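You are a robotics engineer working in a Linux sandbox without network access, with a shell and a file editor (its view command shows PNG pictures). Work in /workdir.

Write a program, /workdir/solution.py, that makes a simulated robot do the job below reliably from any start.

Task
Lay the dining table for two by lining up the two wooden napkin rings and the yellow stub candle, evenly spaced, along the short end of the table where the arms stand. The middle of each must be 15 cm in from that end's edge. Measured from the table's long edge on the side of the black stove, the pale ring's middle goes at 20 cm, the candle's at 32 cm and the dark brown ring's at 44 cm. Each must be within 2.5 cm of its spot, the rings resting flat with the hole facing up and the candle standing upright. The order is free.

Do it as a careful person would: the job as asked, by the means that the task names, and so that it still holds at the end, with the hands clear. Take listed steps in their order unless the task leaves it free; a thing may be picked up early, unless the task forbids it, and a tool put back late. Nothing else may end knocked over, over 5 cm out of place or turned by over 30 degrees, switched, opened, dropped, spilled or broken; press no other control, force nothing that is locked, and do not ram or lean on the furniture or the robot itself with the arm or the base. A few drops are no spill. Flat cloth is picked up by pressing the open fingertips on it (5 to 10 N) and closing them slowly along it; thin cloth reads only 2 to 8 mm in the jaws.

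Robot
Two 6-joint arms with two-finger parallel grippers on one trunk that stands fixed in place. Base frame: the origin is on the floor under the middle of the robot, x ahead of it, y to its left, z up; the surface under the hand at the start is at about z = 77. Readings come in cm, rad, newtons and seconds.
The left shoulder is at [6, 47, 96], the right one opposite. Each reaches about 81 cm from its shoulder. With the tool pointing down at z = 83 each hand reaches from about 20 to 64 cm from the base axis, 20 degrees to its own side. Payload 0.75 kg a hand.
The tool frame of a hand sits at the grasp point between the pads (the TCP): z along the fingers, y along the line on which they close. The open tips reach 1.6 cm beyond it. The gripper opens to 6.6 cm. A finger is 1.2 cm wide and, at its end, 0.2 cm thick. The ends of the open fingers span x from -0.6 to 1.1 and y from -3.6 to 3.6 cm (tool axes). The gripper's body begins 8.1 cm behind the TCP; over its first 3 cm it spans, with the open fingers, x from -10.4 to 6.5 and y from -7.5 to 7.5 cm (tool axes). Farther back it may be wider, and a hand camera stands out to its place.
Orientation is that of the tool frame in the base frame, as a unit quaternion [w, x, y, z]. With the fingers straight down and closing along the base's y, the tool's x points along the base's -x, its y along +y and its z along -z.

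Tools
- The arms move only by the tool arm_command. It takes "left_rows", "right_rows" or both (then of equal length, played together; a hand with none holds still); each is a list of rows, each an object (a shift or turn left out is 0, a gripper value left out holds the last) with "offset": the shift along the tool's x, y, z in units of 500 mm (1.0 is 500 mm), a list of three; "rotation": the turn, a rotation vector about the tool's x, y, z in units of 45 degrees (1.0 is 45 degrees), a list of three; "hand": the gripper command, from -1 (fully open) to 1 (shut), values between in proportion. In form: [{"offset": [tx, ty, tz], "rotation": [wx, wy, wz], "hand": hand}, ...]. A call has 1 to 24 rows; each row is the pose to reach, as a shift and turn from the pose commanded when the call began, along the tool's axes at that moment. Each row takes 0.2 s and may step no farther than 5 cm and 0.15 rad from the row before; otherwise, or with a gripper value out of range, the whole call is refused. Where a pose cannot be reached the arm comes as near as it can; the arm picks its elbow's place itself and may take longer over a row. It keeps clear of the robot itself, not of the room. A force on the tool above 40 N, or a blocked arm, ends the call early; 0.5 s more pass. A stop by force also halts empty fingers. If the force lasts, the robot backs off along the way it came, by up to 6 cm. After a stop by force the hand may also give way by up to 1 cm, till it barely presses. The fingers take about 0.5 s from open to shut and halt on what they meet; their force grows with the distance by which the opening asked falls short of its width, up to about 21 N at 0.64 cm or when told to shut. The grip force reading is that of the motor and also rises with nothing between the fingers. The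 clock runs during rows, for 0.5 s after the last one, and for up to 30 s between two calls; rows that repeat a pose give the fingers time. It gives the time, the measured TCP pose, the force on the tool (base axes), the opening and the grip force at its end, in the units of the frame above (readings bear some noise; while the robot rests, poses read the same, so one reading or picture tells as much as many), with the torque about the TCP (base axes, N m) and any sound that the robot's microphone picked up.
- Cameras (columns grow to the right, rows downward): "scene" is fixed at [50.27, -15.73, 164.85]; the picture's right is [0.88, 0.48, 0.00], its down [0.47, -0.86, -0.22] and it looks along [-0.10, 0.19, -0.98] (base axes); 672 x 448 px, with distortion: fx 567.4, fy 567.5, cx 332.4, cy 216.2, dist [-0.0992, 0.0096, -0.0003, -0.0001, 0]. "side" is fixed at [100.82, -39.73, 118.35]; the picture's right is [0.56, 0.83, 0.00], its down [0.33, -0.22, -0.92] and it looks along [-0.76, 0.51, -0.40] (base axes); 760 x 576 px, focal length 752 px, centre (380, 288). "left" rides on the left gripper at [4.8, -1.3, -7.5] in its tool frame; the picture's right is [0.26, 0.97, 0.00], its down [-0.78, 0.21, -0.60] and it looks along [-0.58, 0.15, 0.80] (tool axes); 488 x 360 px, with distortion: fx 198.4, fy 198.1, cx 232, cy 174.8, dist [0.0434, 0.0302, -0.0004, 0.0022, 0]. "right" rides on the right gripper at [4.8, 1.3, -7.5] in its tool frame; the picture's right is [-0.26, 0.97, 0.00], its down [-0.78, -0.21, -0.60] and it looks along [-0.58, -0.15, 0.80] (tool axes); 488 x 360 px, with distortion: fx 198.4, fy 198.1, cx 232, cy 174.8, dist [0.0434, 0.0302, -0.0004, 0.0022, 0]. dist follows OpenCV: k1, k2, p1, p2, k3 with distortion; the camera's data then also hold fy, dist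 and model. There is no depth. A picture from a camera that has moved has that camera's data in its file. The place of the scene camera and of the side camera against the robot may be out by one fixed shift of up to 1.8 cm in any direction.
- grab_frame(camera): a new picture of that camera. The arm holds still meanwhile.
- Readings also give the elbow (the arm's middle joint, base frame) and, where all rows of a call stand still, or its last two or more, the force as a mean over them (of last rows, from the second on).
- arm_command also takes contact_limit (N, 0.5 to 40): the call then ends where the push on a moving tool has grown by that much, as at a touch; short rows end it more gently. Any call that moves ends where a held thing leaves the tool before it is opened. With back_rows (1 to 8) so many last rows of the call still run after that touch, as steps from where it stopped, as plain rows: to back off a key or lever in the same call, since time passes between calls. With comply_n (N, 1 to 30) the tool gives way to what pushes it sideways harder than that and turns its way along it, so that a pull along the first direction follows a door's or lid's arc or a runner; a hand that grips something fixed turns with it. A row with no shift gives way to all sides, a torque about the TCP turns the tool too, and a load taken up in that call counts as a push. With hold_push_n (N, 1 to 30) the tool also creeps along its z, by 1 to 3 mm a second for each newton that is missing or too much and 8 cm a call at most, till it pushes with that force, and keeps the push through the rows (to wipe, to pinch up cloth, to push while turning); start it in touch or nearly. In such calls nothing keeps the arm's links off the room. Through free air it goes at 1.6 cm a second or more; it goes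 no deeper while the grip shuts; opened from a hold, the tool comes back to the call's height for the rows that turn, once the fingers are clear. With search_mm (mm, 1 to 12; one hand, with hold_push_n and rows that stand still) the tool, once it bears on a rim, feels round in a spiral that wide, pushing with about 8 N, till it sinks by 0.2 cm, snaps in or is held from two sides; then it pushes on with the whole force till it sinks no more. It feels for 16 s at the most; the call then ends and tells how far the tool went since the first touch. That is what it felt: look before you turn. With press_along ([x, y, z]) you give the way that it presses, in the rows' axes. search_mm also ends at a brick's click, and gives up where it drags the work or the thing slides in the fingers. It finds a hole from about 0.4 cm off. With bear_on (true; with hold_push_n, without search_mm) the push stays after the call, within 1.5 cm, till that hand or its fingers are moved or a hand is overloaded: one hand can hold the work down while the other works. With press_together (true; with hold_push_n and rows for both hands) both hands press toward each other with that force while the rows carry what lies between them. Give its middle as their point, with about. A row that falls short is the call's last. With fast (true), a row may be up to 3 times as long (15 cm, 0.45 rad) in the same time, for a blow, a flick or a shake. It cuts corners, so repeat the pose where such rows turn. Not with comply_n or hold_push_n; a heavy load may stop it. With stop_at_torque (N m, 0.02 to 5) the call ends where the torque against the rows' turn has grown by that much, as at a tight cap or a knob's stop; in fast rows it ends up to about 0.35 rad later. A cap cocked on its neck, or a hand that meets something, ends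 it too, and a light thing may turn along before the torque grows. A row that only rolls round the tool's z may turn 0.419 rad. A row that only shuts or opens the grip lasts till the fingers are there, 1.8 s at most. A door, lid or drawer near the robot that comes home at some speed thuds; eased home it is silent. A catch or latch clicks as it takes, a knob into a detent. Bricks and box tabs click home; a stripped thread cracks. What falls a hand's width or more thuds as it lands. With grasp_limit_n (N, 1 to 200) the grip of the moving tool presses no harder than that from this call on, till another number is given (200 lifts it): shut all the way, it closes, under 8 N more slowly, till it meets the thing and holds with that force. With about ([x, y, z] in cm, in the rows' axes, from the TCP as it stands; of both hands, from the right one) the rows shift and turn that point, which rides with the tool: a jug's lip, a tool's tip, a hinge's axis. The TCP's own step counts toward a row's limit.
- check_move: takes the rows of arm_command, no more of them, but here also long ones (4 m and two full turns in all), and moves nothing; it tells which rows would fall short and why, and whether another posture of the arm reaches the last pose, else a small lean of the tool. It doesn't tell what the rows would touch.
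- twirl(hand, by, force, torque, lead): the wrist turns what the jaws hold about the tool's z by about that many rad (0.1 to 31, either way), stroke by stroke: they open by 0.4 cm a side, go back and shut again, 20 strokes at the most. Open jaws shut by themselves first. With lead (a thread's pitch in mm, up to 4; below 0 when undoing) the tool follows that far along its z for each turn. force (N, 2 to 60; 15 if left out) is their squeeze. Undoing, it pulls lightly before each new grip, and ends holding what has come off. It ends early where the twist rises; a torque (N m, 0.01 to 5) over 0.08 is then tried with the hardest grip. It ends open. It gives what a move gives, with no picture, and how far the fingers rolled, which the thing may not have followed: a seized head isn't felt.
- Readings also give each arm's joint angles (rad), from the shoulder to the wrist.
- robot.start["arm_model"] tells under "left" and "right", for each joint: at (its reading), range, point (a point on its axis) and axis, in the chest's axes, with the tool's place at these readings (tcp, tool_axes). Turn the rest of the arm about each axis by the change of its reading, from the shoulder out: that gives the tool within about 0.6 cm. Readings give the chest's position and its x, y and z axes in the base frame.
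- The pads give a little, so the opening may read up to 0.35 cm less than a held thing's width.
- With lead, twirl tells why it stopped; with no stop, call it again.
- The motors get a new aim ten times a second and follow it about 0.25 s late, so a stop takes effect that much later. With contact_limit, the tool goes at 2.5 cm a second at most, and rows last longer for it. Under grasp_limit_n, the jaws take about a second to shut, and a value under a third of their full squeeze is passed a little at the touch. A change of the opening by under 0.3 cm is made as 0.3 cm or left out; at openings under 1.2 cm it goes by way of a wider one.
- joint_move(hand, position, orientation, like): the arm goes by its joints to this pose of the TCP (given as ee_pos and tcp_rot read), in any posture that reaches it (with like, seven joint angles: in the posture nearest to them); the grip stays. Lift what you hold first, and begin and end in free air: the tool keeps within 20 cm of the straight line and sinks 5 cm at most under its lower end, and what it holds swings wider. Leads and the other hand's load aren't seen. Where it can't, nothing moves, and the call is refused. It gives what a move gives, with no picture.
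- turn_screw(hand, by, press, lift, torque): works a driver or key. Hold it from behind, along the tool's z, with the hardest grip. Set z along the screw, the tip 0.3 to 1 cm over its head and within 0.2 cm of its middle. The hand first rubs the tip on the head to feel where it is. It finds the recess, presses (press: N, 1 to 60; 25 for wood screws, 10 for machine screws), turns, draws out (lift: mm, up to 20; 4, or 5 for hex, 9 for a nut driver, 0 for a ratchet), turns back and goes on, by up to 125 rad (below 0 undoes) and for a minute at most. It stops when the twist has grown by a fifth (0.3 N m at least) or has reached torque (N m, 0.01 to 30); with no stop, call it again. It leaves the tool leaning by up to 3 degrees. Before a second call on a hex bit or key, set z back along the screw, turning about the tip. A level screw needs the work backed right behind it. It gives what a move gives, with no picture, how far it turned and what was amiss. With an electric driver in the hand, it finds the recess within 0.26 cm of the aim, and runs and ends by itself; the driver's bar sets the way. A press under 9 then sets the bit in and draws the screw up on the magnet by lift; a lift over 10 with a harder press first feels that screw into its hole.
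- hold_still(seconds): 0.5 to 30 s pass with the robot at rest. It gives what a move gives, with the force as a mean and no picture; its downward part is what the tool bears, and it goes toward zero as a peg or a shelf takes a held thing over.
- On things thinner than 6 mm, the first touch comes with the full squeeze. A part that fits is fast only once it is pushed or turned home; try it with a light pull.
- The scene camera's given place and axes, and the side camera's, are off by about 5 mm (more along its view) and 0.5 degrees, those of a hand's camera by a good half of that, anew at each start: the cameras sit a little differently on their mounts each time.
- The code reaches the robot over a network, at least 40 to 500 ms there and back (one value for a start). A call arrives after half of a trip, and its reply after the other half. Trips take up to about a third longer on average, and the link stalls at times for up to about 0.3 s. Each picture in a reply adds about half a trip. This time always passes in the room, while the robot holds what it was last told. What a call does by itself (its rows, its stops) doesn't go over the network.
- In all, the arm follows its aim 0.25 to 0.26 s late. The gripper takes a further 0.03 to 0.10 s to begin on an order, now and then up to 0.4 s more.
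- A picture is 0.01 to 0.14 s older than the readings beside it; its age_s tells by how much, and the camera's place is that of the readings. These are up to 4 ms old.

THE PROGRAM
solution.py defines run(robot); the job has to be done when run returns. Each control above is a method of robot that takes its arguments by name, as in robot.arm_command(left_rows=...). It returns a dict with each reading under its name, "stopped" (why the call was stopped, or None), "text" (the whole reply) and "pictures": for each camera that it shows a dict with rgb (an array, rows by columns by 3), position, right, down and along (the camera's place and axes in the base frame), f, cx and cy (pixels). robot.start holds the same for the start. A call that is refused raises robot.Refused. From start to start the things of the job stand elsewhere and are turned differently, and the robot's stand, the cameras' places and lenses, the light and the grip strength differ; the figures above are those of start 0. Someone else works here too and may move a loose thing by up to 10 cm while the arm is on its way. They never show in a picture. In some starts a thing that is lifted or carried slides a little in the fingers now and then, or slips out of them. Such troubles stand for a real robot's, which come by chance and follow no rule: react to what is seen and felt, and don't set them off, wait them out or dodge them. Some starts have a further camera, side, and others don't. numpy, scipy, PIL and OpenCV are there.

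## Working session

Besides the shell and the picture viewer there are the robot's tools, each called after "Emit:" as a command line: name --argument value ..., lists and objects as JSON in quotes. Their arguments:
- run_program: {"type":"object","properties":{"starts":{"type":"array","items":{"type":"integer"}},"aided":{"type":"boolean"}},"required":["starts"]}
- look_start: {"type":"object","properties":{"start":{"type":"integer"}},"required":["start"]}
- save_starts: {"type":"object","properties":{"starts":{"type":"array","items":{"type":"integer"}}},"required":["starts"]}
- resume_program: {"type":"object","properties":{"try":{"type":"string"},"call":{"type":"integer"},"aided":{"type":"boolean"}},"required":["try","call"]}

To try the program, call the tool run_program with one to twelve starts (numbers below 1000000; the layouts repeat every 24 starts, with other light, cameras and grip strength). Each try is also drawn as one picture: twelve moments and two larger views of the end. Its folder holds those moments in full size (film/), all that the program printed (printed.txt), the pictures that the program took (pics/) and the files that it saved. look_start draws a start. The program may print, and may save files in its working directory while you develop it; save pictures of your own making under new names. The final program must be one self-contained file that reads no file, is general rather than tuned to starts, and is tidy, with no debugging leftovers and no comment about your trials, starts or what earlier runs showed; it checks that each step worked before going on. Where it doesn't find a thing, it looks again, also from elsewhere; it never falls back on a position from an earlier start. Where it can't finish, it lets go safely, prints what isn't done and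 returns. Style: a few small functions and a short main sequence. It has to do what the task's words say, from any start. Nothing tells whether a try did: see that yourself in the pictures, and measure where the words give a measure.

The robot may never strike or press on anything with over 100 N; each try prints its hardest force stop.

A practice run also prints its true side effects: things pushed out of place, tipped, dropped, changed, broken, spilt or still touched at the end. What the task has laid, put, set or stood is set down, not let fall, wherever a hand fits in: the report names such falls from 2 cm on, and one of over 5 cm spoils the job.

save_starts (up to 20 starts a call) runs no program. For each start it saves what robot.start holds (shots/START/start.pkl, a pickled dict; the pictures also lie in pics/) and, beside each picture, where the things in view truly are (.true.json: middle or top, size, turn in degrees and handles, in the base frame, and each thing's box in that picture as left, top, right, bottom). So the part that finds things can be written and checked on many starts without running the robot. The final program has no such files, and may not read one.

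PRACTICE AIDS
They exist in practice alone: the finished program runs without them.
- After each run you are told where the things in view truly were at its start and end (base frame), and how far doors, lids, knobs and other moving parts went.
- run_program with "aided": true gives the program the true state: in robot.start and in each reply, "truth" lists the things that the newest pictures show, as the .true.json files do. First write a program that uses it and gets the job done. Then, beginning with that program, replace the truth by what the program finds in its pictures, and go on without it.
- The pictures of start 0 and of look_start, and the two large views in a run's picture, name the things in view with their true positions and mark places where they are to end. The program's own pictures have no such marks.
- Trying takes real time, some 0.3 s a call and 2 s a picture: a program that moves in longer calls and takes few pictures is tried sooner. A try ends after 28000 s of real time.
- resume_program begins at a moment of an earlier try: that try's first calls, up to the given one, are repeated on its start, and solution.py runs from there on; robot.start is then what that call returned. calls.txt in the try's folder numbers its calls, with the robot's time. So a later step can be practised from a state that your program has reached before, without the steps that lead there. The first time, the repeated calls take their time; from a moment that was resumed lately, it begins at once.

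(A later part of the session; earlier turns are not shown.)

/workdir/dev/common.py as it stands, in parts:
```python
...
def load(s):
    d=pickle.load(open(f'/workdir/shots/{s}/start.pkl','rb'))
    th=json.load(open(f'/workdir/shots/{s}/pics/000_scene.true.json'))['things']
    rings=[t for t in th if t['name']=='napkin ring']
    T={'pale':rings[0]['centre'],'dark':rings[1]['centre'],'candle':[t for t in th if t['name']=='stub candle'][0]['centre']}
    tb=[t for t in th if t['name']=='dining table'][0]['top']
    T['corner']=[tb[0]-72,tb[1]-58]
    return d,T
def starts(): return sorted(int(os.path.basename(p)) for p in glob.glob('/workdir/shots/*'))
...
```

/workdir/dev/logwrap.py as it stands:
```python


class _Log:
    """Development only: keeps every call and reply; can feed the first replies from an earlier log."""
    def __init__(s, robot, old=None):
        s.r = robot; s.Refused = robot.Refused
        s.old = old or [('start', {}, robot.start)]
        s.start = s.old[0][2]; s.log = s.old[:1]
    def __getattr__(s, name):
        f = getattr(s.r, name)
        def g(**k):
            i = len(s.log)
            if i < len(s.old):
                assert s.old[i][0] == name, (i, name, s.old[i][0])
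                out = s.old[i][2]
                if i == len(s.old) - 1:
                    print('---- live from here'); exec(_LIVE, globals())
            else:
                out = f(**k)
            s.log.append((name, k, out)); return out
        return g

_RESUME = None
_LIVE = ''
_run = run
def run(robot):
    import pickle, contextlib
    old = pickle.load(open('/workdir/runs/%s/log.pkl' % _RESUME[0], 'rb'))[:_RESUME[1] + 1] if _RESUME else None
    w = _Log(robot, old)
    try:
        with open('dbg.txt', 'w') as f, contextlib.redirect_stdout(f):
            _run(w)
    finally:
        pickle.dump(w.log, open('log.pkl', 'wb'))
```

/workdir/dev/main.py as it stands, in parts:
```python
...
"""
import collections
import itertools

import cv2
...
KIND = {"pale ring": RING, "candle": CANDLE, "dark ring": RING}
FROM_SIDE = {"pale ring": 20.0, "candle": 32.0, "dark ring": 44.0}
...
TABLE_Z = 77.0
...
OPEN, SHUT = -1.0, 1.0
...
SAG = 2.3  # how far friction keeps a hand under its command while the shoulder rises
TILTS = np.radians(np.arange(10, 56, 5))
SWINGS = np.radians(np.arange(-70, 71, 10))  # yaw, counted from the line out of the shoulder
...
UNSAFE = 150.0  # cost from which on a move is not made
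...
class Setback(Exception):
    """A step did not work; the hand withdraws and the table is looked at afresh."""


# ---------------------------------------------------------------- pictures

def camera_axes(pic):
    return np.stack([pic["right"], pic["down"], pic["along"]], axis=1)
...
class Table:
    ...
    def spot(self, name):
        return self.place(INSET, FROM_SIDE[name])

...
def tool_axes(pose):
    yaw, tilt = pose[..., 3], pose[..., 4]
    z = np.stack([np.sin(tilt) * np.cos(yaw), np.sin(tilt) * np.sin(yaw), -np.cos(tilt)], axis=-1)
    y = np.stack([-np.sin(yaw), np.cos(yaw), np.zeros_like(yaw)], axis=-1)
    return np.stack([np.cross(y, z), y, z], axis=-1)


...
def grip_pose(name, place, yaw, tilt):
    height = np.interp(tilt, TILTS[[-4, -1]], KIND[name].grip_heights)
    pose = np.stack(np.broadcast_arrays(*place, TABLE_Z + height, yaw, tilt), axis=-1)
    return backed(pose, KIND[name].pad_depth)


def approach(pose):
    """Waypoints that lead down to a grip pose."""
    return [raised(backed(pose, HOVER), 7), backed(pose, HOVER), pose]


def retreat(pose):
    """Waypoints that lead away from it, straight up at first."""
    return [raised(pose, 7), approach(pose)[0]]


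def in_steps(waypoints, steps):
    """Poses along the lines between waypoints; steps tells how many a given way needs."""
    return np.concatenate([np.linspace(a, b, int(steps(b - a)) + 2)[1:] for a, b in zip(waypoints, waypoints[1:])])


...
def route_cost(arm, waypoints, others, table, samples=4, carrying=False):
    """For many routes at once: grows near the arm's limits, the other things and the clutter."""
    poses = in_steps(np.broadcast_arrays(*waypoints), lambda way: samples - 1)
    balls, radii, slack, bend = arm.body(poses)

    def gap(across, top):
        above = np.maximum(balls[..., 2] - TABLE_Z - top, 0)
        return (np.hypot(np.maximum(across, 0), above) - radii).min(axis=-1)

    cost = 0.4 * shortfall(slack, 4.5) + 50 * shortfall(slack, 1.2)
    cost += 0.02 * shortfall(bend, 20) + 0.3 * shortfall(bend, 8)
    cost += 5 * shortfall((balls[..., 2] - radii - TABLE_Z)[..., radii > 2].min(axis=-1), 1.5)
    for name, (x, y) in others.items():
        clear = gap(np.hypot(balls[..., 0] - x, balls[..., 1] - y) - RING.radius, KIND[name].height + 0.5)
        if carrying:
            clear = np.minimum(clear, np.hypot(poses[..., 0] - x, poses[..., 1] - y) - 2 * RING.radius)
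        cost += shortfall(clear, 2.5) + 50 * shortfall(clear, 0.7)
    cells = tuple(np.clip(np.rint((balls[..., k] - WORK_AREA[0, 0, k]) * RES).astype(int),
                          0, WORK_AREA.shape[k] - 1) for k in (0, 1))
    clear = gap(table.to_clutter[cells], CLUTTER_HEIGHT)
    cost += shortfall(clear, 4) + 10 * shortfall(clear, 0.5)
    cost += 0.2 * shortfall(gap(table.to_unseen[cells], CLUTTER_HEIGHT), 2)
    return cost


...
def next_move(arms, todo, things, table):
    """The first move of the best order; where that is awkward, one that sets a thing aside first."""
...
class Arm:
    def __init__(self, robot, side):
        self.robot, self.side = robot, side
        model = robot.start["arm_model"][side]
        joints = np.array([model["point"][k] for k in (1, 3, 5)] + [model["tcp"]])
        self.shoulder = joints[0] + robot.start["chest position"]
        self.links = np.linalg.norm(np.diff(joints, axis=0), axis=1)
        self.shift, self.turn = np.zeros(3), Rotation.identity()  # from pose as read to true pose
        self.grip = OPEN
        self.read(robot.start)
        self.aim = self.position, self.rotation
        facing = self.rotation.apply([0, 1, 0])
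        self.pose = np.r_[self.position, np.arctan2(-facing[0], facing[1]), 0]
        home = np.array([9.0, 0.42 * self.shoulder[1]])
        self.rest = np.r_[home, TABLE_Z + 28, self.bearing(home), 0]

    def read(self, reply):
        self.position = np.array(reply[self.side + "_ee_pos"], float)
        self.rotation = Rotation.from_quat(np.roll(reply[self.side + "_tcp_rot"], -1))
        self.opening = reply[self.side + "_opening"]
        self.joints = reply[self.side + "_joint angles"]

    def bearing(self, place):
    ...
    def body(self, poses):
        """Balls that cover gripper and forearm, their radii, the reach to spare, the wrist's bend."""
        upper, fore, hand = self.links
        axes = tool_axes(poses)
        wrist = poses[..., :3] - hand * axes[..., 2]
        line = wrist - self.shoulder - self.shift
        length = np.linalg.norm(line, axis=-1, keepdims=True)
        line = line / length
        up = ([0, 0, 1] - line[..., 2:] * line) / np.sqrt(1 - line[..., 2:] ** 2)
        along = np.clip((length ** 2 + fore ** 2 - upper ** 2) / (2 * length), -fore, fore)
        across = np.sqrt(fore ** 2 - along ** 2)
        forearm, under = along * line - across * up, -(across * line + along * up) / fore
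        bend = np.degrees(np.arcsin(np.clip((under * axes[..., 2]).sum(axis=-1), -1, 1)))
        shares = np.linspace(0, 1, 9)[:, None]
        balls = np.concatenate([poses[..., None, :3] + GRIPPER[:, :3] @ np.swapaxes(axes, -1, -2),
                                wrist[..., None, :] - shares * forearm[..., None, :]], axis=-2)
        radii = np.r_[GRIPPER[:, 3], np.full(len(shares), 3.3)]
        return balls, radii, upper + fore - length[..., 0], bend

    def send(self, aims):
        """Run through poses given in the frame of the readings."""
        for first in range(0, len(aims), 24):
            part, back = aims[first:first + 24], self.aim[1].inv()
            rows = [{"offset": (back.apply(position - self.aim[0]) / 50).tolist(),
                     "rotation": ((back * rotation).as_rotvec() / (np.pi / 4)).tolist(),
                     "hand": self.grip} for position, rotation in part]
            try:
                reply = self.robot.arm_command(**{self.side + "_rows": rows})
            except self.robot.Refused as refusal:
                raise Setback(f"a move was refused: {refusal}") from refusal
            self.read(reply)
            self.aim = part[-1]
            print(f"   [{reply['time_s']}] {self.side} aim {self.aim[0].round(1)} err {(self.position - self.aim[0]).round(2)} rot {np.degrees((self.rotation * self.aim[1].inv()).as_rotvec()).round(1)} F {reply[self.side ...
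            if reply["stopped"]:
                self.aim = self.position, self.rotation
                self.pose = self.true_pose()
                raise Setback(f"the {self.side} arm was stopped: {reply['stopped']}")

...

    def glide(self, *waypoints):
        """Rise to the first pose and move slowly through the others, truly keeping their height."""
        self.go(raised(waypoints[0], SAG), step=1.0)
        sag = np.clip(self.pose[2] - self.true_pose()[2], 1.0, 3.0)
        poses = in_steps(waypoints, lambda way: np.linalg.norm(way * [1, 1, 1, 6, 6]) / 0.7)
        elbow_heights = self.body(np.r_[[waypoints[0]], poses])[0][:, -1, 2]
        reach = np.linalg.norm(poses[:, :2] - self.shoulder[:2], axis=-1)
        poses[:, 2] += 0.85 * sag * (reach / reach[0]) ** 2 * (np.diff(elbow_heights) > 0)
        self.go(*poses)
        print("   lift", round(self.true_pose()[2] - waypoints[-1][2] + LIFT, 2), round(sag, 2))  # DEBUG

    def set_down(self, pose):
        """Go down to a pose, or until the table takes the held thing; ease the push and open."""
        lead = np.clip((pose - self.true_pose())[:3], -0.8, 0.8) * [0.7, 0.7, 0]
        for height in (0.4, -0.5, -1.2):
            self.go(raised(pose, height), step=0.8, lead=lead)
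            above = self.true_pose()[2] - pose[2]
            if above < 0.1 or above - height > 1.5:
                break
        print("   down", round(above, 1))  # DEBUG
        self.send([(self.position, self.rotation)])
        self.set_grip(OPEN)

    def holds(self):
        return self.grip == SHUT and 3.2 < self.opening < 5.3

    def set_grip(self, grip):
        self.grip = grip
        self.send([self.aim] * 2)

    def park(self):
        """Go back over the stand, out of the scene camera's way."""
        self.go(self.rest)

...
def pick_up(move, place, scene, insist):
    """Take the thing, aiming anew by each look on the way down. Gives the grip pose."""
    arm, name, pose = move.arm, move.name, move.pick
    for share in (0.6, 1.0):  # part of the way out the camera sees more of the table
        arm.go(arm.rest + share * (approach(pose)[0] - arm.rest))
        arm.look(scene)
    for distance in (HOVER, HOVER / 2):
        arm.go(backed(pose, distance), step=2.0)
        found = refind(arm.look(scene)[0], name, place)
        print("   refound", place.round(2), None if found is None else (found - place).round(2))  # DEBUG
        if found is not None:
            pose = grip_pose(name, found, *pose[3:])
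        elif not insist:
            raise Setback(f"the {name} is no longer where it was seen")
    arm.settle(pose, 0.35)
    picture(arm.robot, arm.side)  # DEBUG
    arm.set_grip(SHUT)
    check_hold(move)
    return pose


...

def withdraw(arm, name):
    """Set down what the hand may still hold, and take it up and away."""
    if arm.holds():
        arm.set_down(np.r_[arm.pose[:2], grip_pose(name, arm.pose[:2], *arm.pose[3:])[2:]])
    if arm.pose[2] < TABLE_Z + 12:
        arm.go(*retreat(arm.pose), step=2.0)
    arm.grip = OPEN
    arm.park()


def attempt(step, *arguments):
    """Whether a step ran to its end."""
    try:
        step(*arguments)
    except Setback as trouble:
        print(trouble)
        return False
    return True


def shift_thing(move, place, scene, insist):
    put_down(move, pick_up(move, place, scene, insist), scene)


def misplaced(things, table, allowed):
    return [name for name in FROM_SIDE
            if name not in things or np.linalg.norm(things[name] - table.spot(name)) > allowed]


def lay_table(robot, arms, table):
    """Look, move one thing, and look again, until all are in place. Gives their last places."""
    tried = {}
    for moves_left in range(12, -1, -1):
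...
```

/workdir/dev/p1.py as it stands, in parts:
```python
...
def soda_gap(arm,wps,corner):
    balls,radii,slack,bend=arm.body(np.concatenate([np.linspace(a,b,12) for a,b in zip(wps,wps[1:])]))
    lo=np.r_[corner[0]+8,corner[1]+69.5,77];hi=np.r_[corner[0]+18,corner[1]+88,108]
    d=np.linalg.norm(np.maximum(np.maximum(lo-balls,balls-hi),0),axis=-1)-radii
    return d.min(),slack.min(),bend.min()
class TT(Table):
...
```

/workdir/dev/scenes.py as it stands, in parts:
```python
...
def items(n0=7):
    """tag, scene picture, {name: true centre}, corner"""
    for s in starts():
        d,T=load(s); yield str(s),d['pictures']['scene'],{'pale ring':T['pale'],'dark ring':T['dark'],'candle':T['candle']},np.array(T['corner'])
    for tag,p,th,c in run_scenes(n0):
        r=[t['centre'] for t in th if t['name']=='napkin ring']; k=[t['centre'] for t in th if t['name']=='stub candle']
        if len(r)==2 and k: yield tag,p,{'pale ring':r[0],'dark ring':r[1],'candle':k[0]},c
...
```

```bash
cd /workdir/dev; python3 - <<'E'
s=open('main.py').read()
def rep(a,b):
    global s
    assert s.count(a)==1,a
    s=s.replace(a,b)
def between(t,a,b): return t[t.index(a):t.index(b)]
rep('import collections\n','import collections\nimport contextlib\n')
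rep('''looked at afresh."""
''','''looked at afresh."""


class OutOfReach(Setback):
    """An arm came only as near to a pose as its joints allow."""
''')
rep('TILTS = np','LOWEST_ELBOW = 4.6  # over the shoulder, where the shoulder joint ends\nTILTS = np')
rep('''        facing = self.rotation.apply([0, 1, 0])
        self.pose = np.r_[self.position, np.arctan2(-facing[0], facing[1]), 0]
''','''        self.pose = self.true_pose()
''')
rep('''        self.joints = reply[self.side + "_joint angles"]
''','''        self.joints = reply[self.side + "_joint angles"]  # DEBUG

    def true_pose(self):
        _, across, along = (self.turn * self.rotation).as_matrix().T
        yaw = np.arctan2(-across[0], across[1])
        tilt = np.arctan2(along[:2] @ [np.cos(yaw), np.sin(yaw)], -along[2])
        return np.r_[self.position + self.shift, yaw, tilt]
''')
rep('''        return balls, radii, upper + fore - length[..., 0], bend
''','''        elbow_room = (wrist - forearm - self.shoulder - self.shift)[..., 2] - LOWEST_ELBOW
        return balls, radii, np.minimum(upper + fore - length[..., 0], elbow_room), bend
''')
dbg=[l for l in s.splitlines(True) if "aim {self.aim[0]" in l][0].replace("np.round(self.joints, 2)[4:]","self.joints[1]").replace("{reply['stopped']}","{reply['stopped']}{' SHORT' * ('out of reach' in reply['text'])}").replace('            print','        print')
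rep(between(s,'    def send(self, aims):','    def glide'),'''    def command(self, aims):
        """One call of the robot, through poses in the frame of the readings."""
        back = self.aim[1].inv()
        rows = [{"offset": (back.apply(position - self.aim[0]) / 50).tolist(),
                 "rotation": ((back * rotation).as_rotvec() / (np.pi / 4)).tolist(),
                 "hand": self.grip} for position, rotation in aims]
        try:
            reply = self.robot.arm_command(**{self.side + "_rows": rows})
        except self.robot.Refused as refusal:
            raise Setback(f"a move was refused: {refusal}") from refusal
        self.read(reply)
        self.aim = aims[-1]
'''+dbg+'''        if reply["stopped"] or "out of reach" in reply["text"]:
            self.aim, self.pose = (self.position, self.rotation), self.true_pose()
            if reply["stopped"]:
                raise Setback(f"the {self.side} arm was stopped: {reply['stopped']}")
            raise OutOfReach(f"the {self.side} arm does not reach far enough")

    def steer(self, targets, step=3.5):
        """Run through poses in the frame of the readings, in rows no longer than step."""
        aims = []
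        for (start, facing), (end, rotation) in zip([self.aim] + targets, targets):
            swing = (rotation * facing.inv()).as_rotvec()
            count = int(max(np.linalg.norm(end - start) / step, np.linalg.norm(swing) / 0.11)) + 1
            aims += [(start + share * (end - start), Rotation.from_rotvec(share * swing) * facing)
                     for share in np.arange(1, count + 1) / count]
        for first in range(0, len(aims), 24):
            self.command(aims[first:first + 24])

    def go(self, *waypoints, step=3.5, lead=(0, 0, 0)):
        """Move the true tool pose along straight lines; lead is added to make up for friction."""
        poses = in_steps((self.pose, *waypoints), lambda way: abs(way[3]) / 0.5)
        self.steer([(pose[:3] - self.shift + lead, self.turn.inv() * Rotation.from_matrix(tool_axes(pose)))
                    for pose in poses], step)
        self.pose = waypoints[-1]

    def settle(self, pose, within=0.35):
        """Go to a pose and push the command on until the readings agree with it."""
        lead = np.zeros(3)
        for _ in range(3):
            with contextlib.suppress(OutOfReach):
                self.go(pose, step=1.0, lead=lead)
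            miss = (pose - self.true_pose())[:3]
            if np.linalg.norm(miss) < within:
                break
            if np.linalg.norm(miss) > 2:
                raise Setback(f"the {self.side} hand can't get to its grip")
            lead = np.clip(lead + 0.9 * miss, -1.3, 1.3)

''')
rep('self.send([(self.position, self.rotation)])','self.steer([(self.position, self.rotation)])')
rep('self.send([self.aim] * 2)','self.command([self.aim] * 2)')
rep('arm.settle(pose, 0.35)','arm.settle(pose)')
rep(between(s,'def withdraw','def shift_thing'),'''def attempt(step, *arguments):
    """Whether a step ran to its end."""
    try:
        step(*arguments)
    except Setback as trouble:
        print(trouble)
        return False
    return True


def withdraw(arm, name):
    """Set down what the hand may still hold, and take the open hand up and away."""
    if arm.holds():
        attempt(arm.set_down, np.r_[arm.pose[:2], grip_pose(name, arm.pose[:2], *arm.pose[3:])[2:]])
    if arm.grip == SHUT:
        arm.set_grip(OPEN)
    if arm.pose[2] < TABLE_Z + 12:
        arm.go(*retreat(arm.pose), step=2.0)
    arm.park()


''')
open('main.py','w').write(s)
E
cat > p3.py <<'E'
from p1 import *
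import main
rnd=len(sys.argv)>1; rng=np.random.default_rng(int(sys.argv[1]) if rnd else 0)
for s in [26]+[s for s in starts() if s<24]:
    d,T=load(s); rb=types.SimpleNamespace(start=d); arms=[Arm(rb,'left'),Arm(rb,'right')]
    tb=TT(T['corner']); things={n:np.array(T[n.split()[0]][:2]) for n in FROM_SIDE}
    if rnd:
        n=list(things)[rng.integers(3)]
        while True:
            a=rng.uniform(0,6.28);p=things[n]+rng.uniform(5,10)*np.array([np.cos(a),np.sin(a)])
            if all(np.linalg.norm(p-q)>6.5 for k,q in things.items() if k!=n):break
        things[n]=p
    out=f'{s:2d} '
    for it in range(6):
        todo=[n for n in things if np.linalg.norm(things[n]-tb.spot(n))>1]
        if not todo: break
        m=next_move(arms,todo,things,tb)
        g,sl,b=soda_gap(m.arm,[m.arm.rest]+approach(m.pick)+[m.via,m.drop]+retreat(m.drop)+[m.arm.rest],tb.corner)
        out+=f"| {m.arm.side[0].upper()}{m.name[0]} c{m.cost:.0f} t{np.degrees(m.pick[4]):.0f}"+(f" sl{sl:.1f}" if sl<4 else '')+(f" soda{g:.1f}" if g<3 else '')+' '
        if m.cost>UNSAFE: out+=f'UNSAFE {things[m.name].round()}'; break
        things[m.name]=m.drop[:2]+KIND[m.name].pad_depth*tool_axes(m.drop)[:2,2]
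    print(out)
E
time python3 p3.py
```

```text
26 | Rd c1 t30 | Rp c2 t40 | Lc c18 t55 sl1.3 
 0 | Rp c0 t20 | Rd c1 t35 | Lc c2 t40 
 1 | Lc c0 t25 | Rp c2 t35 | Rd c1 t35 | Rc c0 t10 
 3 | Rp c3 t40 | Rd c1 t30 | Lc c4 t30 sl4.0 
 4 | Rp c4 t35 | Lc c0 t20 | Ld c10 t45 sl2.1 
 5 | Rp c0 t10 | Rd c1 t35 | Lc c1 t40 
 6 | Rp c2 t40 | Ld c0 t15 | Lc c1 t35 
 7 | Rp c1 t25 | Rd c1 t35 | Lc c2 t20 
 8 | Rp c1 t25 | Lc c5 t55 sl3.4 | Ld c2 t45 
 9 | Rp c0 t15 | Rd c1 t35 | Lc c1 t30 
10 | Rp c2 t35 | Rd c1 t35 | Lc c1 t30 
11 | Rp c0 t15 | Rd c1 t35 | Lc c1 t20 
12 | Rp c0 t10 | Lc c1 t30 sl4.0 | Rd c4 t25 
13 | Rp c1 t30 | Lc c1 t30 | Ld c1 t30 
14 | Rp c2 t35 | Rd c1 t35 | Lc c0 t20 
15 | Rp c1 t25 | Rd c1 t30 | Lc c18 t55 sl1.1 
16 | Rp c0 t15 | Rc c1 t30 | Rd c4 t25 
17 | Rp c0 t15 | Lc c27 t55 sl2.3 soda2.2 | Rd c1 t30 
18 | Rp c0 t10 | Rd c1 t25 | Rc c1 t30 
19 | Rp c3 t40 | Rd c1 t35 | Lc c1 t35 
20 | Rp c0 t15 | Rd c1 t35 | Lc c8 t25 
21 | Rp c0 t10 | Rd c1 t40 | Lc c1 t40 
22 | Rp c0 t10 | Rd c1 t30 | Rc c1 t35 
23 | Rp c1 t25 | Rd c1 t35 | Lc c1 t35 
real	0m25.813s
user	0m25.371s
sys	0m0.226s
```

```bash
cd /workdir/dev; sed -i 's/cost = 0.4 \* shortfall(slack, 4.5)/cost = 0.8 * shortfall(slack, 4.5)/' main.py; python3 p3.py | grep " sl"; cat main.py logwrap.py > ../solution.py; cp main.py main_v5.py
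```

```text
26 | Rd c1 t30 | Rp c2 t40 | Lc c19 t55 sl3.3 
 3 | Rd c1 t30 | Rp c3 t40 | Lc c4 t30 sl4.0 
 4 | Rp c4 t35 | Lc c0 t20 | Ld c13 t45 sl2.1 
 8 | Rp c1 t30 | Lc c6 t55 sl4.0 | Ld c2 t45 
12 | Rp c0 t10 | Lc c1 t30 sl4.0 | Rd c4 t25 
15 | Rp c1 t30 | Rd c1 t30 | Lc c20 t50 sl2.3 
17 | Rp c0 t15 | Lc c30 t55 sl2.3 soda2.2 | Rd c1 t30 
```

Emit:
run_program --starts '[1060,1071,1073,1058,1064,1084,1095,1097,1076,1068]'

```text
start 1060: the program ran to its end; ended at 178 s after 113 calls; force stops 0; side effects: none; picture: runs/018_start1060/film.png
truly, at the start (base frame, cm): napkin ring middle [49.5, 2.7, 78.4], turned 94.0 degrees; dining table top [100.0, 23.0, 77.0], turned 90.0 degrees; stub candle middle [45.4, 9.1, 79.7], turned -11.0 degrees; napkin ring middle [56.3, -5.1, 78.4], turned -15.0 degrees; gas cylinder middle [41.0, 38.0, 90.7], turned 0.0 degrees; soda maker middle [41.0, 43.5, 92.0], turned -180.0 degrees; soda flask middle [57.0, 41.0, 87.0], turned 90.0 degrees
truly, at the end (base frame, cm): napkin ring middle [43.0, -15.9, 78.4], turned 125.0 degrees; stub candle middle [43.2, -3.4, 79.7], turned -22.0 degrees; napkin ring middle [42.7, 8.8, 78.4], turned -27.0 degrees; gas cylinder middle [41.0, 38.0, 90.7], turned 0.0 degrees; soda maker middle [41.0, 43.5, 92.0], turned -180.0 degrees
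truly, parts that move: gas button slides from 0 (shut) to 4 (open) mm: -0 at the start, -0 to -0 on the way, -0 at the end; soda maker seal slides from 0 (shut) to 22 (open) mm: 0 at the start, 0 to 0 on the way, 0 at the end

start 1071: the program ran to its end; ended at 121 s after 77 calls; force stops 0; side effects: none; picture: runs/018_start1071/film.png
truly, at the start (base frame, cm): napkin ring middle [49.5, 1.1, 78.4], turned 9.0 degrees; dining table top [105.0, 18.0, 77.0], turned 90.0 degrees; stub candle middle [67.2, 6.3, 79.7], turned 126.0 degrees; napkin ring middle [60.2, -13.1, 78.4], turned 74.0 degrees; gas cylinder middle [46.0, 33.0, 90.7], turned 0.0 degrees; soda maker middle [46.0, 38.5, 92.0], turned -180.0 degrees; soda flask middle [62.0, 36.0, 87.0], turned 90.0 degrees
truly, at the end (base frame, cm): napkin ring middle [48.2, -19.7, 78.4], turned -29.0 degrees; stub candle middle [47.8, -8.5, 79.7], turned 123.0 degrees; napkin ring middle [47.9, 4.1, 78.4], turned 78.0 degrees; soda maker middle [46.0, 38.5, 92.0], turned -180.0 degrees; gas cylinder middle [46.0, 33.0, 90.7], turned 0.0 degrees
truly, parts that move: gas button slides from 0 (shut) to 4 (open) mm: -0 at the start, -0 to -0 on the way, -0 at the end; soda maker seal slides from 0 (shut) to 22 (open) mm: 0 at the start, 0 to 0 on the way, 0 at the end

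start 1073: the program ran to its end; ended at 135 s after 78 calls; force stops 0; side effects: none; picture: runs/018_start1073/film.png
truly, at the start (base frame, cm): napkin ring middle [51.0, -7.3, 78.4], turned 32.0 degrees; dining table top [100.0, 13.0, 77.0], turned 90.0 degrees; stub candle middle [63.2, 3.9, 79.7], turned -29.0 degrees; napkin ring middle [61.0, -12.9, 78.4], turned -153.0 degrees; gas cylinder middle [41.0, 28.0, 90.7], turned 0.0 degrees; soda maker middle [41.0, 33.5, 92.0], turned -180.0 degrees; gas button middle [41.0, 31.0, 107.7], slid to -0.0 (shut 0.0, open 0.4); soda maker seal middle [41.0, 38.3, 102.1], slid to 0.0 (shut 0.0, open 2.2); soda flask middle [57.0, 31.0, 87.0], turned 90.0 degrees
truly, at the end (base frame, cm): napkin ring middle [43.5, -24.7, 78.4], turned 23.0 degrees; dining table top [100.0, 13.0, 77.0], turned 90.0 degrees; stub candle middle [42.8, -14.0, 79.7], turned -43.0 degrees; napkin ring middle [42.3, -1.0, 78.4], turned -151.0 degrees; gas button middle [41.0, 31.0, 107.7], slid to -0.0 (shut 0.0, open 0.4); soda maker middle [41.0, 33.5, 92.0], turned -180.0 degrees; gas cylinder middle [41.0, 28.0, 90.7], turned 0.0 degrees; soda maker seal middle [41.0, 38.3, 102.1], slid to 0.0 (shut 0.0, open 2.2)
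truly, parts that move: gas button slides from 0 (shut) to 4 (open) mm: -0 at the start, -0 to -0 on the way, -0 at the end; soda maker seal slides from 0 (shut) to 22 (open) mm: 0 at the start, 0 to 0 on the way, 0 at the end; churn lid turns from 0 (shut) to 100 (open) degrees: -0 at the start, -0 to -0 on the way, -0 at the end

start 1058: the program ran to its end; ended at 127 s after 78 calls; force stops 0; side effects: none; picture: runs/018_start1058/film.png
truly, at the start (base frame, cm): napkin ring middle [56.4, 0.1, 78.4], turned 107.0 degrees; dining table top [100.0, 18.0, 77.0], turned 90.0 degrees; stub candle middle [63.7, 16.9, 79.7], turned 61.0 degrees; napkin ring middle [59.3, -8.7, 78.4], turned -15.0 degrees; gas cylinder middle [41.1, 32.9, 90.7], turned 1.0 degrees; gas button middle [41.1, 35.9, 107.7], slid to -0.0 (shut 0.0, open 0.4); soda maker middle [41.0, 38.4, 92.0], turned -179.0 degrees; soda maker seal middle [41.0, 43.2, 102.1], slid to 0.0 (shut 0.0, open 2.2); soda flask middle [57.0, 36.0, 87.0], turned 90.0 degrees
truly, at the end (base frame, cm): napkin ring middle [42.9, -20.2, 78.4], turned 161.0 degrees; dining table top [100.0, 18.0, 77.0], turned 90.0 degrees; stub candle middle [43.5, -8.3, 79.7], turned 23.0 degrees; napkin ring middle [43.6, 3.2, 78.4], turned 5.0 degrees; gas button middle [41.1, 35.9, 107.7], slid to -0.0 (shut 0.0, open 0.4); soda maker middle [41.0, 38.4, 92.0], turned -179.0 degrees; gas cylinder middle [41.1, 32.9, 90.7], turned 1.0 degrees; soda maker seal middle [41.0, 43.2, 102.1], slid to 0.0 (shut 0.0, open 2.2)
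truly, parts that move: gas button slides from 0 (shut) to 4 (open) mm: -0 at the start, -0 to -0 on the way, -0 at the end; soda maker seal slides from 0 (shut) to 22 (open) mm: 0 at the start, 0 to 0 on the way, 0 at the end; churn lid turns from 0 (shut) to 100 (open) degrees: -0 at the start, -0 to -0 on the way, -0 at the end

start 1064: the program ran to its end; ended at 114 s after 75 calls; force stops 0; side effects: none; picture: runs/018_start1064/film.png
truly, at the start (base frame, cm): napkin ring middle [45.1, 4.7, 78.4], turned -55.0 degrees; dining table top [100.0, 18.0, 77.0], turned 90.0 degrees; stub candle middle [61.0, 16.4, 79.7], turned -52.0 degrees; napkin ring middle [58.4, 1.6, 78.4], turned -114.0 degrees; gas button middle [41.0, 36.0, 107.7], slid to -0.0 (shut 0.0, open 0.4); gas cylinder middle [41.0, 33.0, 90.7], turned 0.0 degrees; soda maker middle [41.0, 38.5, 92.0], turned -180.0 degrees; soda maker seal middle [41.0, 43.3, 102.1], slid to 0.0 (shut 0.0, open 2.2); soda flask middle [57.0, 36.0, 87.0], turned 90.0 degrees
truly, at the end (base frame, cm): napkin ring middle [43.3, -20.1, 78.4], turned -18.0 degrees; dining table top [100.0, 18.0, 77.0], turned 90.0 degrees; stub candle middle [44.0, -8.1, 79.7], turned -86.0 degrees; napkin ring middle [43.6, 4.5, 78.4], turned -89.0 degrees; gas button middle [41.0, 36.0, 107.7], slid to -0.0 (shut 0.0, open 0.4); soda maker middle [41.0, 38.5, 92.0], turned -180.0 degrees; gas cylinder middle [41.0, 33.0, 90.7], turned 0.0 degrees; soda maker seal middle [41.0, 43.3, 102.1], slid to 0.0 (shut 0.0, open 2.2)
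truly, parts that move: gas button slides from 0 (shut) to 4 (open) mm: -0 at the start, -0 to -0 on the way, -0 at the end; soda maker seal slides from 0 (shut) to 22 (open) mm: 0 at the start, 0 to 0 on the way, 0 at the end; churn lid turns from 0 (shut) to 100 (open) degrees: -0 at the start, -0 to -0 on the way, -0 at the end

start 1084: the program ran to its end; ended at 193 s after 109 calls; force stops 0; side effects: none; picture: runs/018_start1084/film.png
truly, at the start (base frame, cm): napkin ring middle [49.5, 2.7, 78.4], turned 94.0 degrees; dining table top [100.0, 23.0, 77.0], turned 90.0 degrees; stub candle middle [45.4, 9.1, 79.7], turned -11.0 degrees; napkin ring middle [56.3, -5.1, 78.4], turned -15.0 degrees; gas button middle [41.0, 41.0, 107.7], slid to -0.0 (shut 0.0, open 0.4); gas cylinder middle [41.0, 38.0, 90.7], turned 0.0 degrees; soda maker middle [41.0, 43.5, 92.0], turned -180.0 degrees; soda maker seal middle [41.0, 48.3, 102.1], slid to 0.0 (shut 0.0, open 2.2); soda flask middle [57.0, 41.0, 87.0], turned 90.0 degrees
truly, at the end (base frame, cm): napkin ring middle [42.6, -15.5, 78.4], turned 71.0 degrees; stub candle middle [43.0, -3.2, 79.7], turned -14.0 degrees; napkin ring middle [42.9, 8.2, 78.4], turned 51.0 degrees; gas button middle [41.0, 41.0, 107.7], slid to -0.0 (shut 0.0, open 0.4); gas cylinder middle [41.0, 38.0, 90.7], turned 0.0 degrees; soda maker middle [41.0, 43.5, 92.0], turned -180.0 degrees
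truly, parts that move: gas button slides from 0 (shut) to 4 (open) mm: -0 at the start, -0 to -0 on the way, -0 at the end; soda maker seal slides from 0 (shut) to 22 (open) mm: 0 at the start, 0 to 0 on the way, 0 at the end

start 1095: the program ran to its end; ended at 191 s after 130 calls; force stops 2, the hardest at 40 N; side effects: none; picture: runs/018_start1095/film.png
truly, at the start (base frame, cm): napkin ring middle [49.5, 1.1, 78.4], turned 9.0 degrees; dining table top [105.0, 18.0, 77.0], turned 90.0 degrees; stub candle middle [67.2, 6.3, 79.7], turned 126.0 degrees; napkin ring middle [60.2, -13.1, 78.4], turned 74.0 degrees; gas cylinder middle [46.0, 33.0, 90.7], turned 0.0 degrees; gas button middle [46.0, 36.0, 107.7], slid to -0.0 (shut 0.0, open 0.4); soda maker middle [46.0, 38.5, 92.0], turned -180.0 degrees; soda flask middle [62.0, 36.0, 87.0], turned 90.0 degrees
truly, at the end (base frame, cm): napkin ring middle [48.1, -19.8, 78.4], turned 27.0 degrees; dining table top [105.0, 18.0, 77.0], turned 90.0 degrees; stub candle middle [47.3, -7.8, 79.7], turned 130.0 degrees; napkin ring middle [48.2, 3.9, 78.4], turned 87.0 degrees; gas button middle [46.0, 36.0, 107.7], slid to -0.0 (shut 0.0, open 0.4); soda maker middle [46.0, 38.5, 92.0], turned -180.0 degrees; gas cylinder middle [46.0, 33.0, 90.7], turned 0.0 degrees
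truly, parts that move: gas button slides from 0 (shut) to 4 (open) mm: -0 at the start, -0 to -0 on the way, -0 at the end; soda maker seal slides from 0 (shut) to 22 (open) mm: 0 at the start, 0 to 0 on the way, 0 at the end; churn lid turns from 0 (shut) to 100 (open) degrees: -0 at the start, -0 to -0 on the way, -0 at the end

start 1097: the program ran to its end; ended at 155 s after 80 calls; force stops 0; side effects: none; picture: runs/018_start1097/film.png
truly, at the start (base frame, cm): napkin ring middle [51.0, -7.3, 78.4], turned 32.0 degrees; dining table top [100.0, 13.0, 77.0], turned 90.0 degrees; stub candle middle [63.2, 3.9, 79.7], turned -29.0 degrees; napkin ring middle [61.0, -12.9, 78.4], turned -153.0 degrees; gas button middle [41.0, 31.0, 107.7], slid to -0.0 (shut 0.0, open 0.4); gas cylinder middle [41.0, 28.0, 90.7], turned 0.0 degrees; soda maker middle [41.0, 33.5, 92.0], turned -180.0 degrees; soda maker seal middle [41.0, 38.3, 102.1], slid to 0.0 (shut 0.0, open 2.2); soda flask middle [57.0, 31.0, 87.0], turned 90.0 degrees
truly, at the end (base frame, cm): napkin ring middle [42.9, -25.2, 78.4], turned 3.0 degrees; dining table top [100.0, 13.0, 77.0], turned 90.0 degrees; stub candle middle [42.7, -13.1, 79.7], turned -51.0 degrees; napkin ring middle [42.6, -0.9, 78.4], turned -138.0 degrees; gas button middle [41.0, 31.0, 107.7], slid to -0.0 (shut 0.0, open 0.4); soda maker middle [41.0, 33.5, 92.0], turned -180.0 degrees; gas cylinder middle [41.0, 28.0, 90.7], turned 0.0 degrees; soda maker seal middle [41.0, 38.3, 102.1], slid to 0.0 (shut 0.0, open 2.2)
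truly, parts that move: gas button slides from 0 (shut) to 4 (open) mm: -0 at the start, -0 to -0 on the way, -0 at the end; soda maker seal slides from 0 (shut) to 22 (open) mm: 0 at the start, 0 to 0 on the way, 0 at the end; churn lid turns from 0 (shut) to 100 (open) degrees: -0 at the start, -0 to -0 on the way, -0 at the end

start 1076: the program ran to its end; ended at 127 s after 76 calls; force stops 0; side effects: none; picture: runs/018_start1076/film.png
truly, at the start (base frame, cm): napkin ring middle [47.5, -5.0, 78.4], turned 134.0 degrees; dining table top [100.0, 23.0, 77.0], turned 90.0 degrees; stub candle middle [45.4, 16.0, 79.7], turned 52.0 degrees; napkin ring middle [57.5, -8.8, 78.4], turned -98.0 degrees; gas button middle [41.0, 41.0, 107.7], slid to -0.0 (shut 0.0, open 0.4); gas cylinder middle [41.0, 38.0, 90.7], turned 0.0 degrees; soda maker middle [41.0, 43.5, 92.0], turned -180.0 degrees; soda flask middle [57.0, 41.0, 87.0], turned 90.0 degrees
truly, at the end (base frame, cm): napkin ring middle [43.3, -14.9, 78.4], turned 131.0 degrees; stub candle middle [42.8, -3.3, 79.7], turned 48.0 degrees; napkin ring middle [42.9, 8.9, 78.4], turned -96.0 degrees; gas button middle [41.0, 41.0, 107.7], slid to -0.0 (shut 0.0, open 0.4); gas cylinder middle [41.0, 38.0, 90.7], turned 0.0 degrees; soda maker middle [41.0, 43.5, 92.0], turned -180.0 degrees
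truly, parts that move: gas button slides from 0 (shut) to 4 (open) mm: -0 at the start, -0 to -0 on the way, -0 at the end; soda maker seal slides from 0 (shut) to 22 (open) mm: 0 at the start, 0 to 0 on the way, 0 at the end

start 1068: the program ran to its end; ended at 143 s after 90 calls; force stops 0; side effects: none; picture: runs/018_start1068/film.png
truly, at the start (base frame, cm): napkin ring middle [41.1, -3.6, 78.4], turned -149.0 degrees; dining table top [100.0, 18.0, 77.0], turned 90.0 degrees; stub candle middle [46.8, 5.7, 79.7], turned 81.0 degrees; napkin ring middle [56.2, -7.4, 78.4], turned 149.0 degrees; gas button middle [41.0, 36.0, 107.7], slid to -0.0 (shut 0.0, open 0.4); gas cylinder middle [41.0, 33.0, 90.7], turned 0.0 degrees; soda maker middle [41.0, 38.5, 92.0], turned -180.0 degrees; soda maker seal middle [41.0, 43.3, 102.1], slid to 0.0 (shut 0.0, open 2.2); soda flask middle [57.0, 36.0, 87.0], turned 90.0 degrees
truly, at the end (base frame, cm): napkin ring middle [43.0, -19.9, 78.4], turned -173.0 degrees; stub candle middle [42.7, -8.2, 79.7], turned 70.0 degrees; napkin ring middle [42.7, 3.4, 78.4], turned 162.0 degrees; gas button middle [41.0, 36.0, 107.7], slid to -0.0 (shut 0.0, open 0.4); soda maker middle [41.0, 38.5, 92.0], turned -180.0 degrees; gas cylinder middle [41.0, 33.0, 90.7], turned 0.0 degrees; soda maker seal middle [41.0, 43.3, 102.1], slid to 0.0 (shut 0.0, open 2.2)
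truly, parts that move: gas button slides from 0 (shut) to 4 (open) mm: -0 at the start, -0 to -0 on the way, -0 at the end; soda maker seal slides from 0 (shut) to 22 (open) mm: 0 at the start, 0 to 0 on the way, 0 at the end
```

```bash
cd /workdir/dev; python3 ev.py 18 18; grep -c SHORT ../runs/018*/dbg.txt | grep -v ":0"; grep -B3 -A5 "stopped in" ../runs/018_start1095/dbg.txt | grep -v "^the left" | cut -c1-150; grep "^plan" ../runs/018_start1095/dbg.txt
```

```text
018_start1058 | Rd c1 t30 nc h1.9 d0.3 | Rp c2 t40 h1.6 nc d0.7 | Lc c23 t55 nc h1.7 nc d0.0 => [0.22, 0.77, 0.71]
018_start1060 | Rp c3 t35 NOREF !!pale ring is no longer where it was seen | Lc c0 t25 h1.7 d-0.1 | Rd c4 t40 h1.7 nc d0.0 | Rp c2 t40 h1.5 nc d0.8 | Rc c0 t10 h1.8 nc d0.1 => [0.79, 0.44, 0.53]
018_start1064 | Rp c1 t30 h1.9 d0.0 | Lc c6 t55 nc nc h1.8 nc d1.8 | Ld c3 t45 h1.4 nc d0.7 => [0.35, 0.5, 0.85]
018_start1068 | Rp c0 t10 NOREF !!pale ring is no longer where it was seen | Rp c0 t10 h1.5 d0.6 | Lc c1 t30 h1.9 d0.0 | Rd c7 t30 h1.5 nc d0.7 => [0.54, 0.1, 0.26]
018_start1071 | Rp c1 t30 h1.9 d0.1 | Rd c1 t35 h1.6 nc d0.1 | Lc c19 t50 h1.7 nc d0.1 => [0.42, 0.23, 0.28]
018_start1073 | Rp c0 t15 h1.8 nc d0.2 | Lc c55 t55 nc h1.7 nc d1.3 | Rd c1 t30 h1.8 nc d0.2 => [0.85, 0.61, 1.16]
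018_start1076 | Rp c0 t15 h1.7 nc d0.2 | Rd c1 t35 h1.8 nc d0.1 | Lc c5 t20 h1.6 nc d0.2 => [0.31, 0.12, 0.39]
018_start1084 | Rp c4 t35 NOREF !!pale ring is no longer where it was seen | Rp c0 t20 h1.8 nc d0.1 | Lc c0 t20 h1.9 d1.8 | Ld c27 t50 h2.0 nc d1.7 | Ld c0 t10 h1.9 d0.4 => [0.35, 0.22, 0.42]
018_start1095 | Rp c1 t30 h1.8 d0.3 | Rd c1 t35 NOREF !!dark ring is no longer where it was seen | Rd c1 t35 h1.8 nc d0.3 | Lc c34 t50 !!left arm was stopped: stopped in row 3 (left hand): force on tool pass d0.4 | Lc c19 t50 !!left arm was stopped: stopped in row 3 (left hand): force on tool pass d0.1 | Lc c14 t50 nc h1.5 nc d0.0 => [0.29, 0.31, 0.66]
018_start1097 | Rp c0 t15 h1.8 nc d0.6 | Lc c28 t55 nc h1.8 nc d-0.2 | Rd c1 t30 h1.5 nc d0.6 => [0.4, 0.32, 0.24]
   [111.2] left aim [68.2  6.2 80.4] err [-0.06 -0.14  0.29] rot [-0.4  0.4  0.1] F [-31.0, 19.1, 5.3] op 6.59 j 1.204 None
   [113.2] left aim [68.2  6.2 80.4] err [-0.03 -0.16  0.26] rot [-0.2  0.4  0.1] F [-11.0, 7.4, 6.2] op 3.74 j 1.21 None
   [114.7] left aim [68.2  6.2 84.3] err [-0.42  0.1  -3.03] rot [0.8 2.1 0.3] F [31.6, -21.3, -9.7] op 3.74 j 1.189 None
   [115.8] left aim [54.7 -3.3 84.3] err [12.8   9.49 -2.57] rot [ 0.5  2.4 -6.8] F [-28.7, 18.6, 2.7] op 3.74 j 1.166 stopped in row 3 (left hand): t
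   [116.8] left aim [67.4  6.2 80.7] err [0.01 0.28 0.11] rot [ 0.5  0.3 -0.1] F [-27.1, 19.8, 5.8] op 3.74 j 1.182 None
   [117.9] left aim [67.4  6.2 79.8] err [0.19 0.16 0.9 ] rot [ 0.1 -0.3 -0.1] F [-24.7, 17.8, 7.5] op 3.74 j 1.19 None
   [118.7] left aim [67.4  6.2 79.1] err [0.4  0.02 1.57] rot [-0.4 -0.8 -0. ] F [-24.9, 17.4, 10.3] op 3.74 j 1.199 None
   down 0.4
   [119.6] left aim [67.8  6.2 80.6] err [0.02 0.   0.04] rot [-0.  0. -0.] F [-1.0, -0.3, 1.7] op 3.74 j 1.201 None
--
   [140.2] left aim [68.2  6.4 79.7] err [-0.02  0.08  0.38] rot [ 0.   0.1 -0.2] F [-25.1, 20.1, 8.5] op 6.55 j 1.225 None
   [141.6] left aim [68.2  6.4 79.7] err [0.06 0.06 0.46] rot [-0.  -0.2 -0.2] F [-13.2, 9.0, 5.0] op 3.63 j 1.225 None
   [143.2] left aim [68.2  6.4 84.1] err [-0.33  0.42 -2.97] rot [ 1.5  1.7 -0.1] F [15.2, -11.6, -10.6] op 3.63 j 1.201 None
   [144.3] left aim [53.9 -1.5 83.9] err [13.62  8.13 -1.84] rot [ 1.1  1.5 -0.4] F [-28.3, 21.9, 3.0] op 3.63 j 1.166 stopped in row 3 (left hand): t
   [145.6] left aim [67.6  6.6 80.5] err [-0.01  0.18  0.03] rot [0.7 0.2 0.1] F [-20.1, 14.8, 6.7] op 3.63 j 1.192 None
   [146.6] left aim [67.6  6.6 79.6] err [0.12 0.08 0.61] rot [ 0.4 -0.4  0.1] F [-23.3, 18.6, 8.5] op 3.63 j 1.204 None
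   [147.5] left aim [67.6  6.6 78.9] err [ 0.29 -0.03  1.3 ] rot [-0.  -0.8  0. ] F [-23.2, 17.0, 11.7] op 3.63 j 1.213 None
   down 0.1
   [148.3] left aim [67.8  6.6 80.2] err [ 0.09  0.02 -0.02] rot [0.2 0.2 0.1] F [-28.4, 20.9, 5.2] op 3.63 j 1.218 None
plan 1.0 right pale ring [48. 30.] [63. 30.] [49. -9.]
plan 0.9 right dark ring [52. 35.] [50. 35.] [55. -4.]
plan 0.7 right dark ring [39. 35.] [50. 35.] [53. -0.]
plan 33.6 left candle [-33.  50.] [-22.  50.] [53. -4.]
plan 19.2 left candle [-23.  50.] [-22.  50.] [52. -2.]
plan 13.8 left candle [-22.  50.] [-22.  50.] [53. -3.]
```

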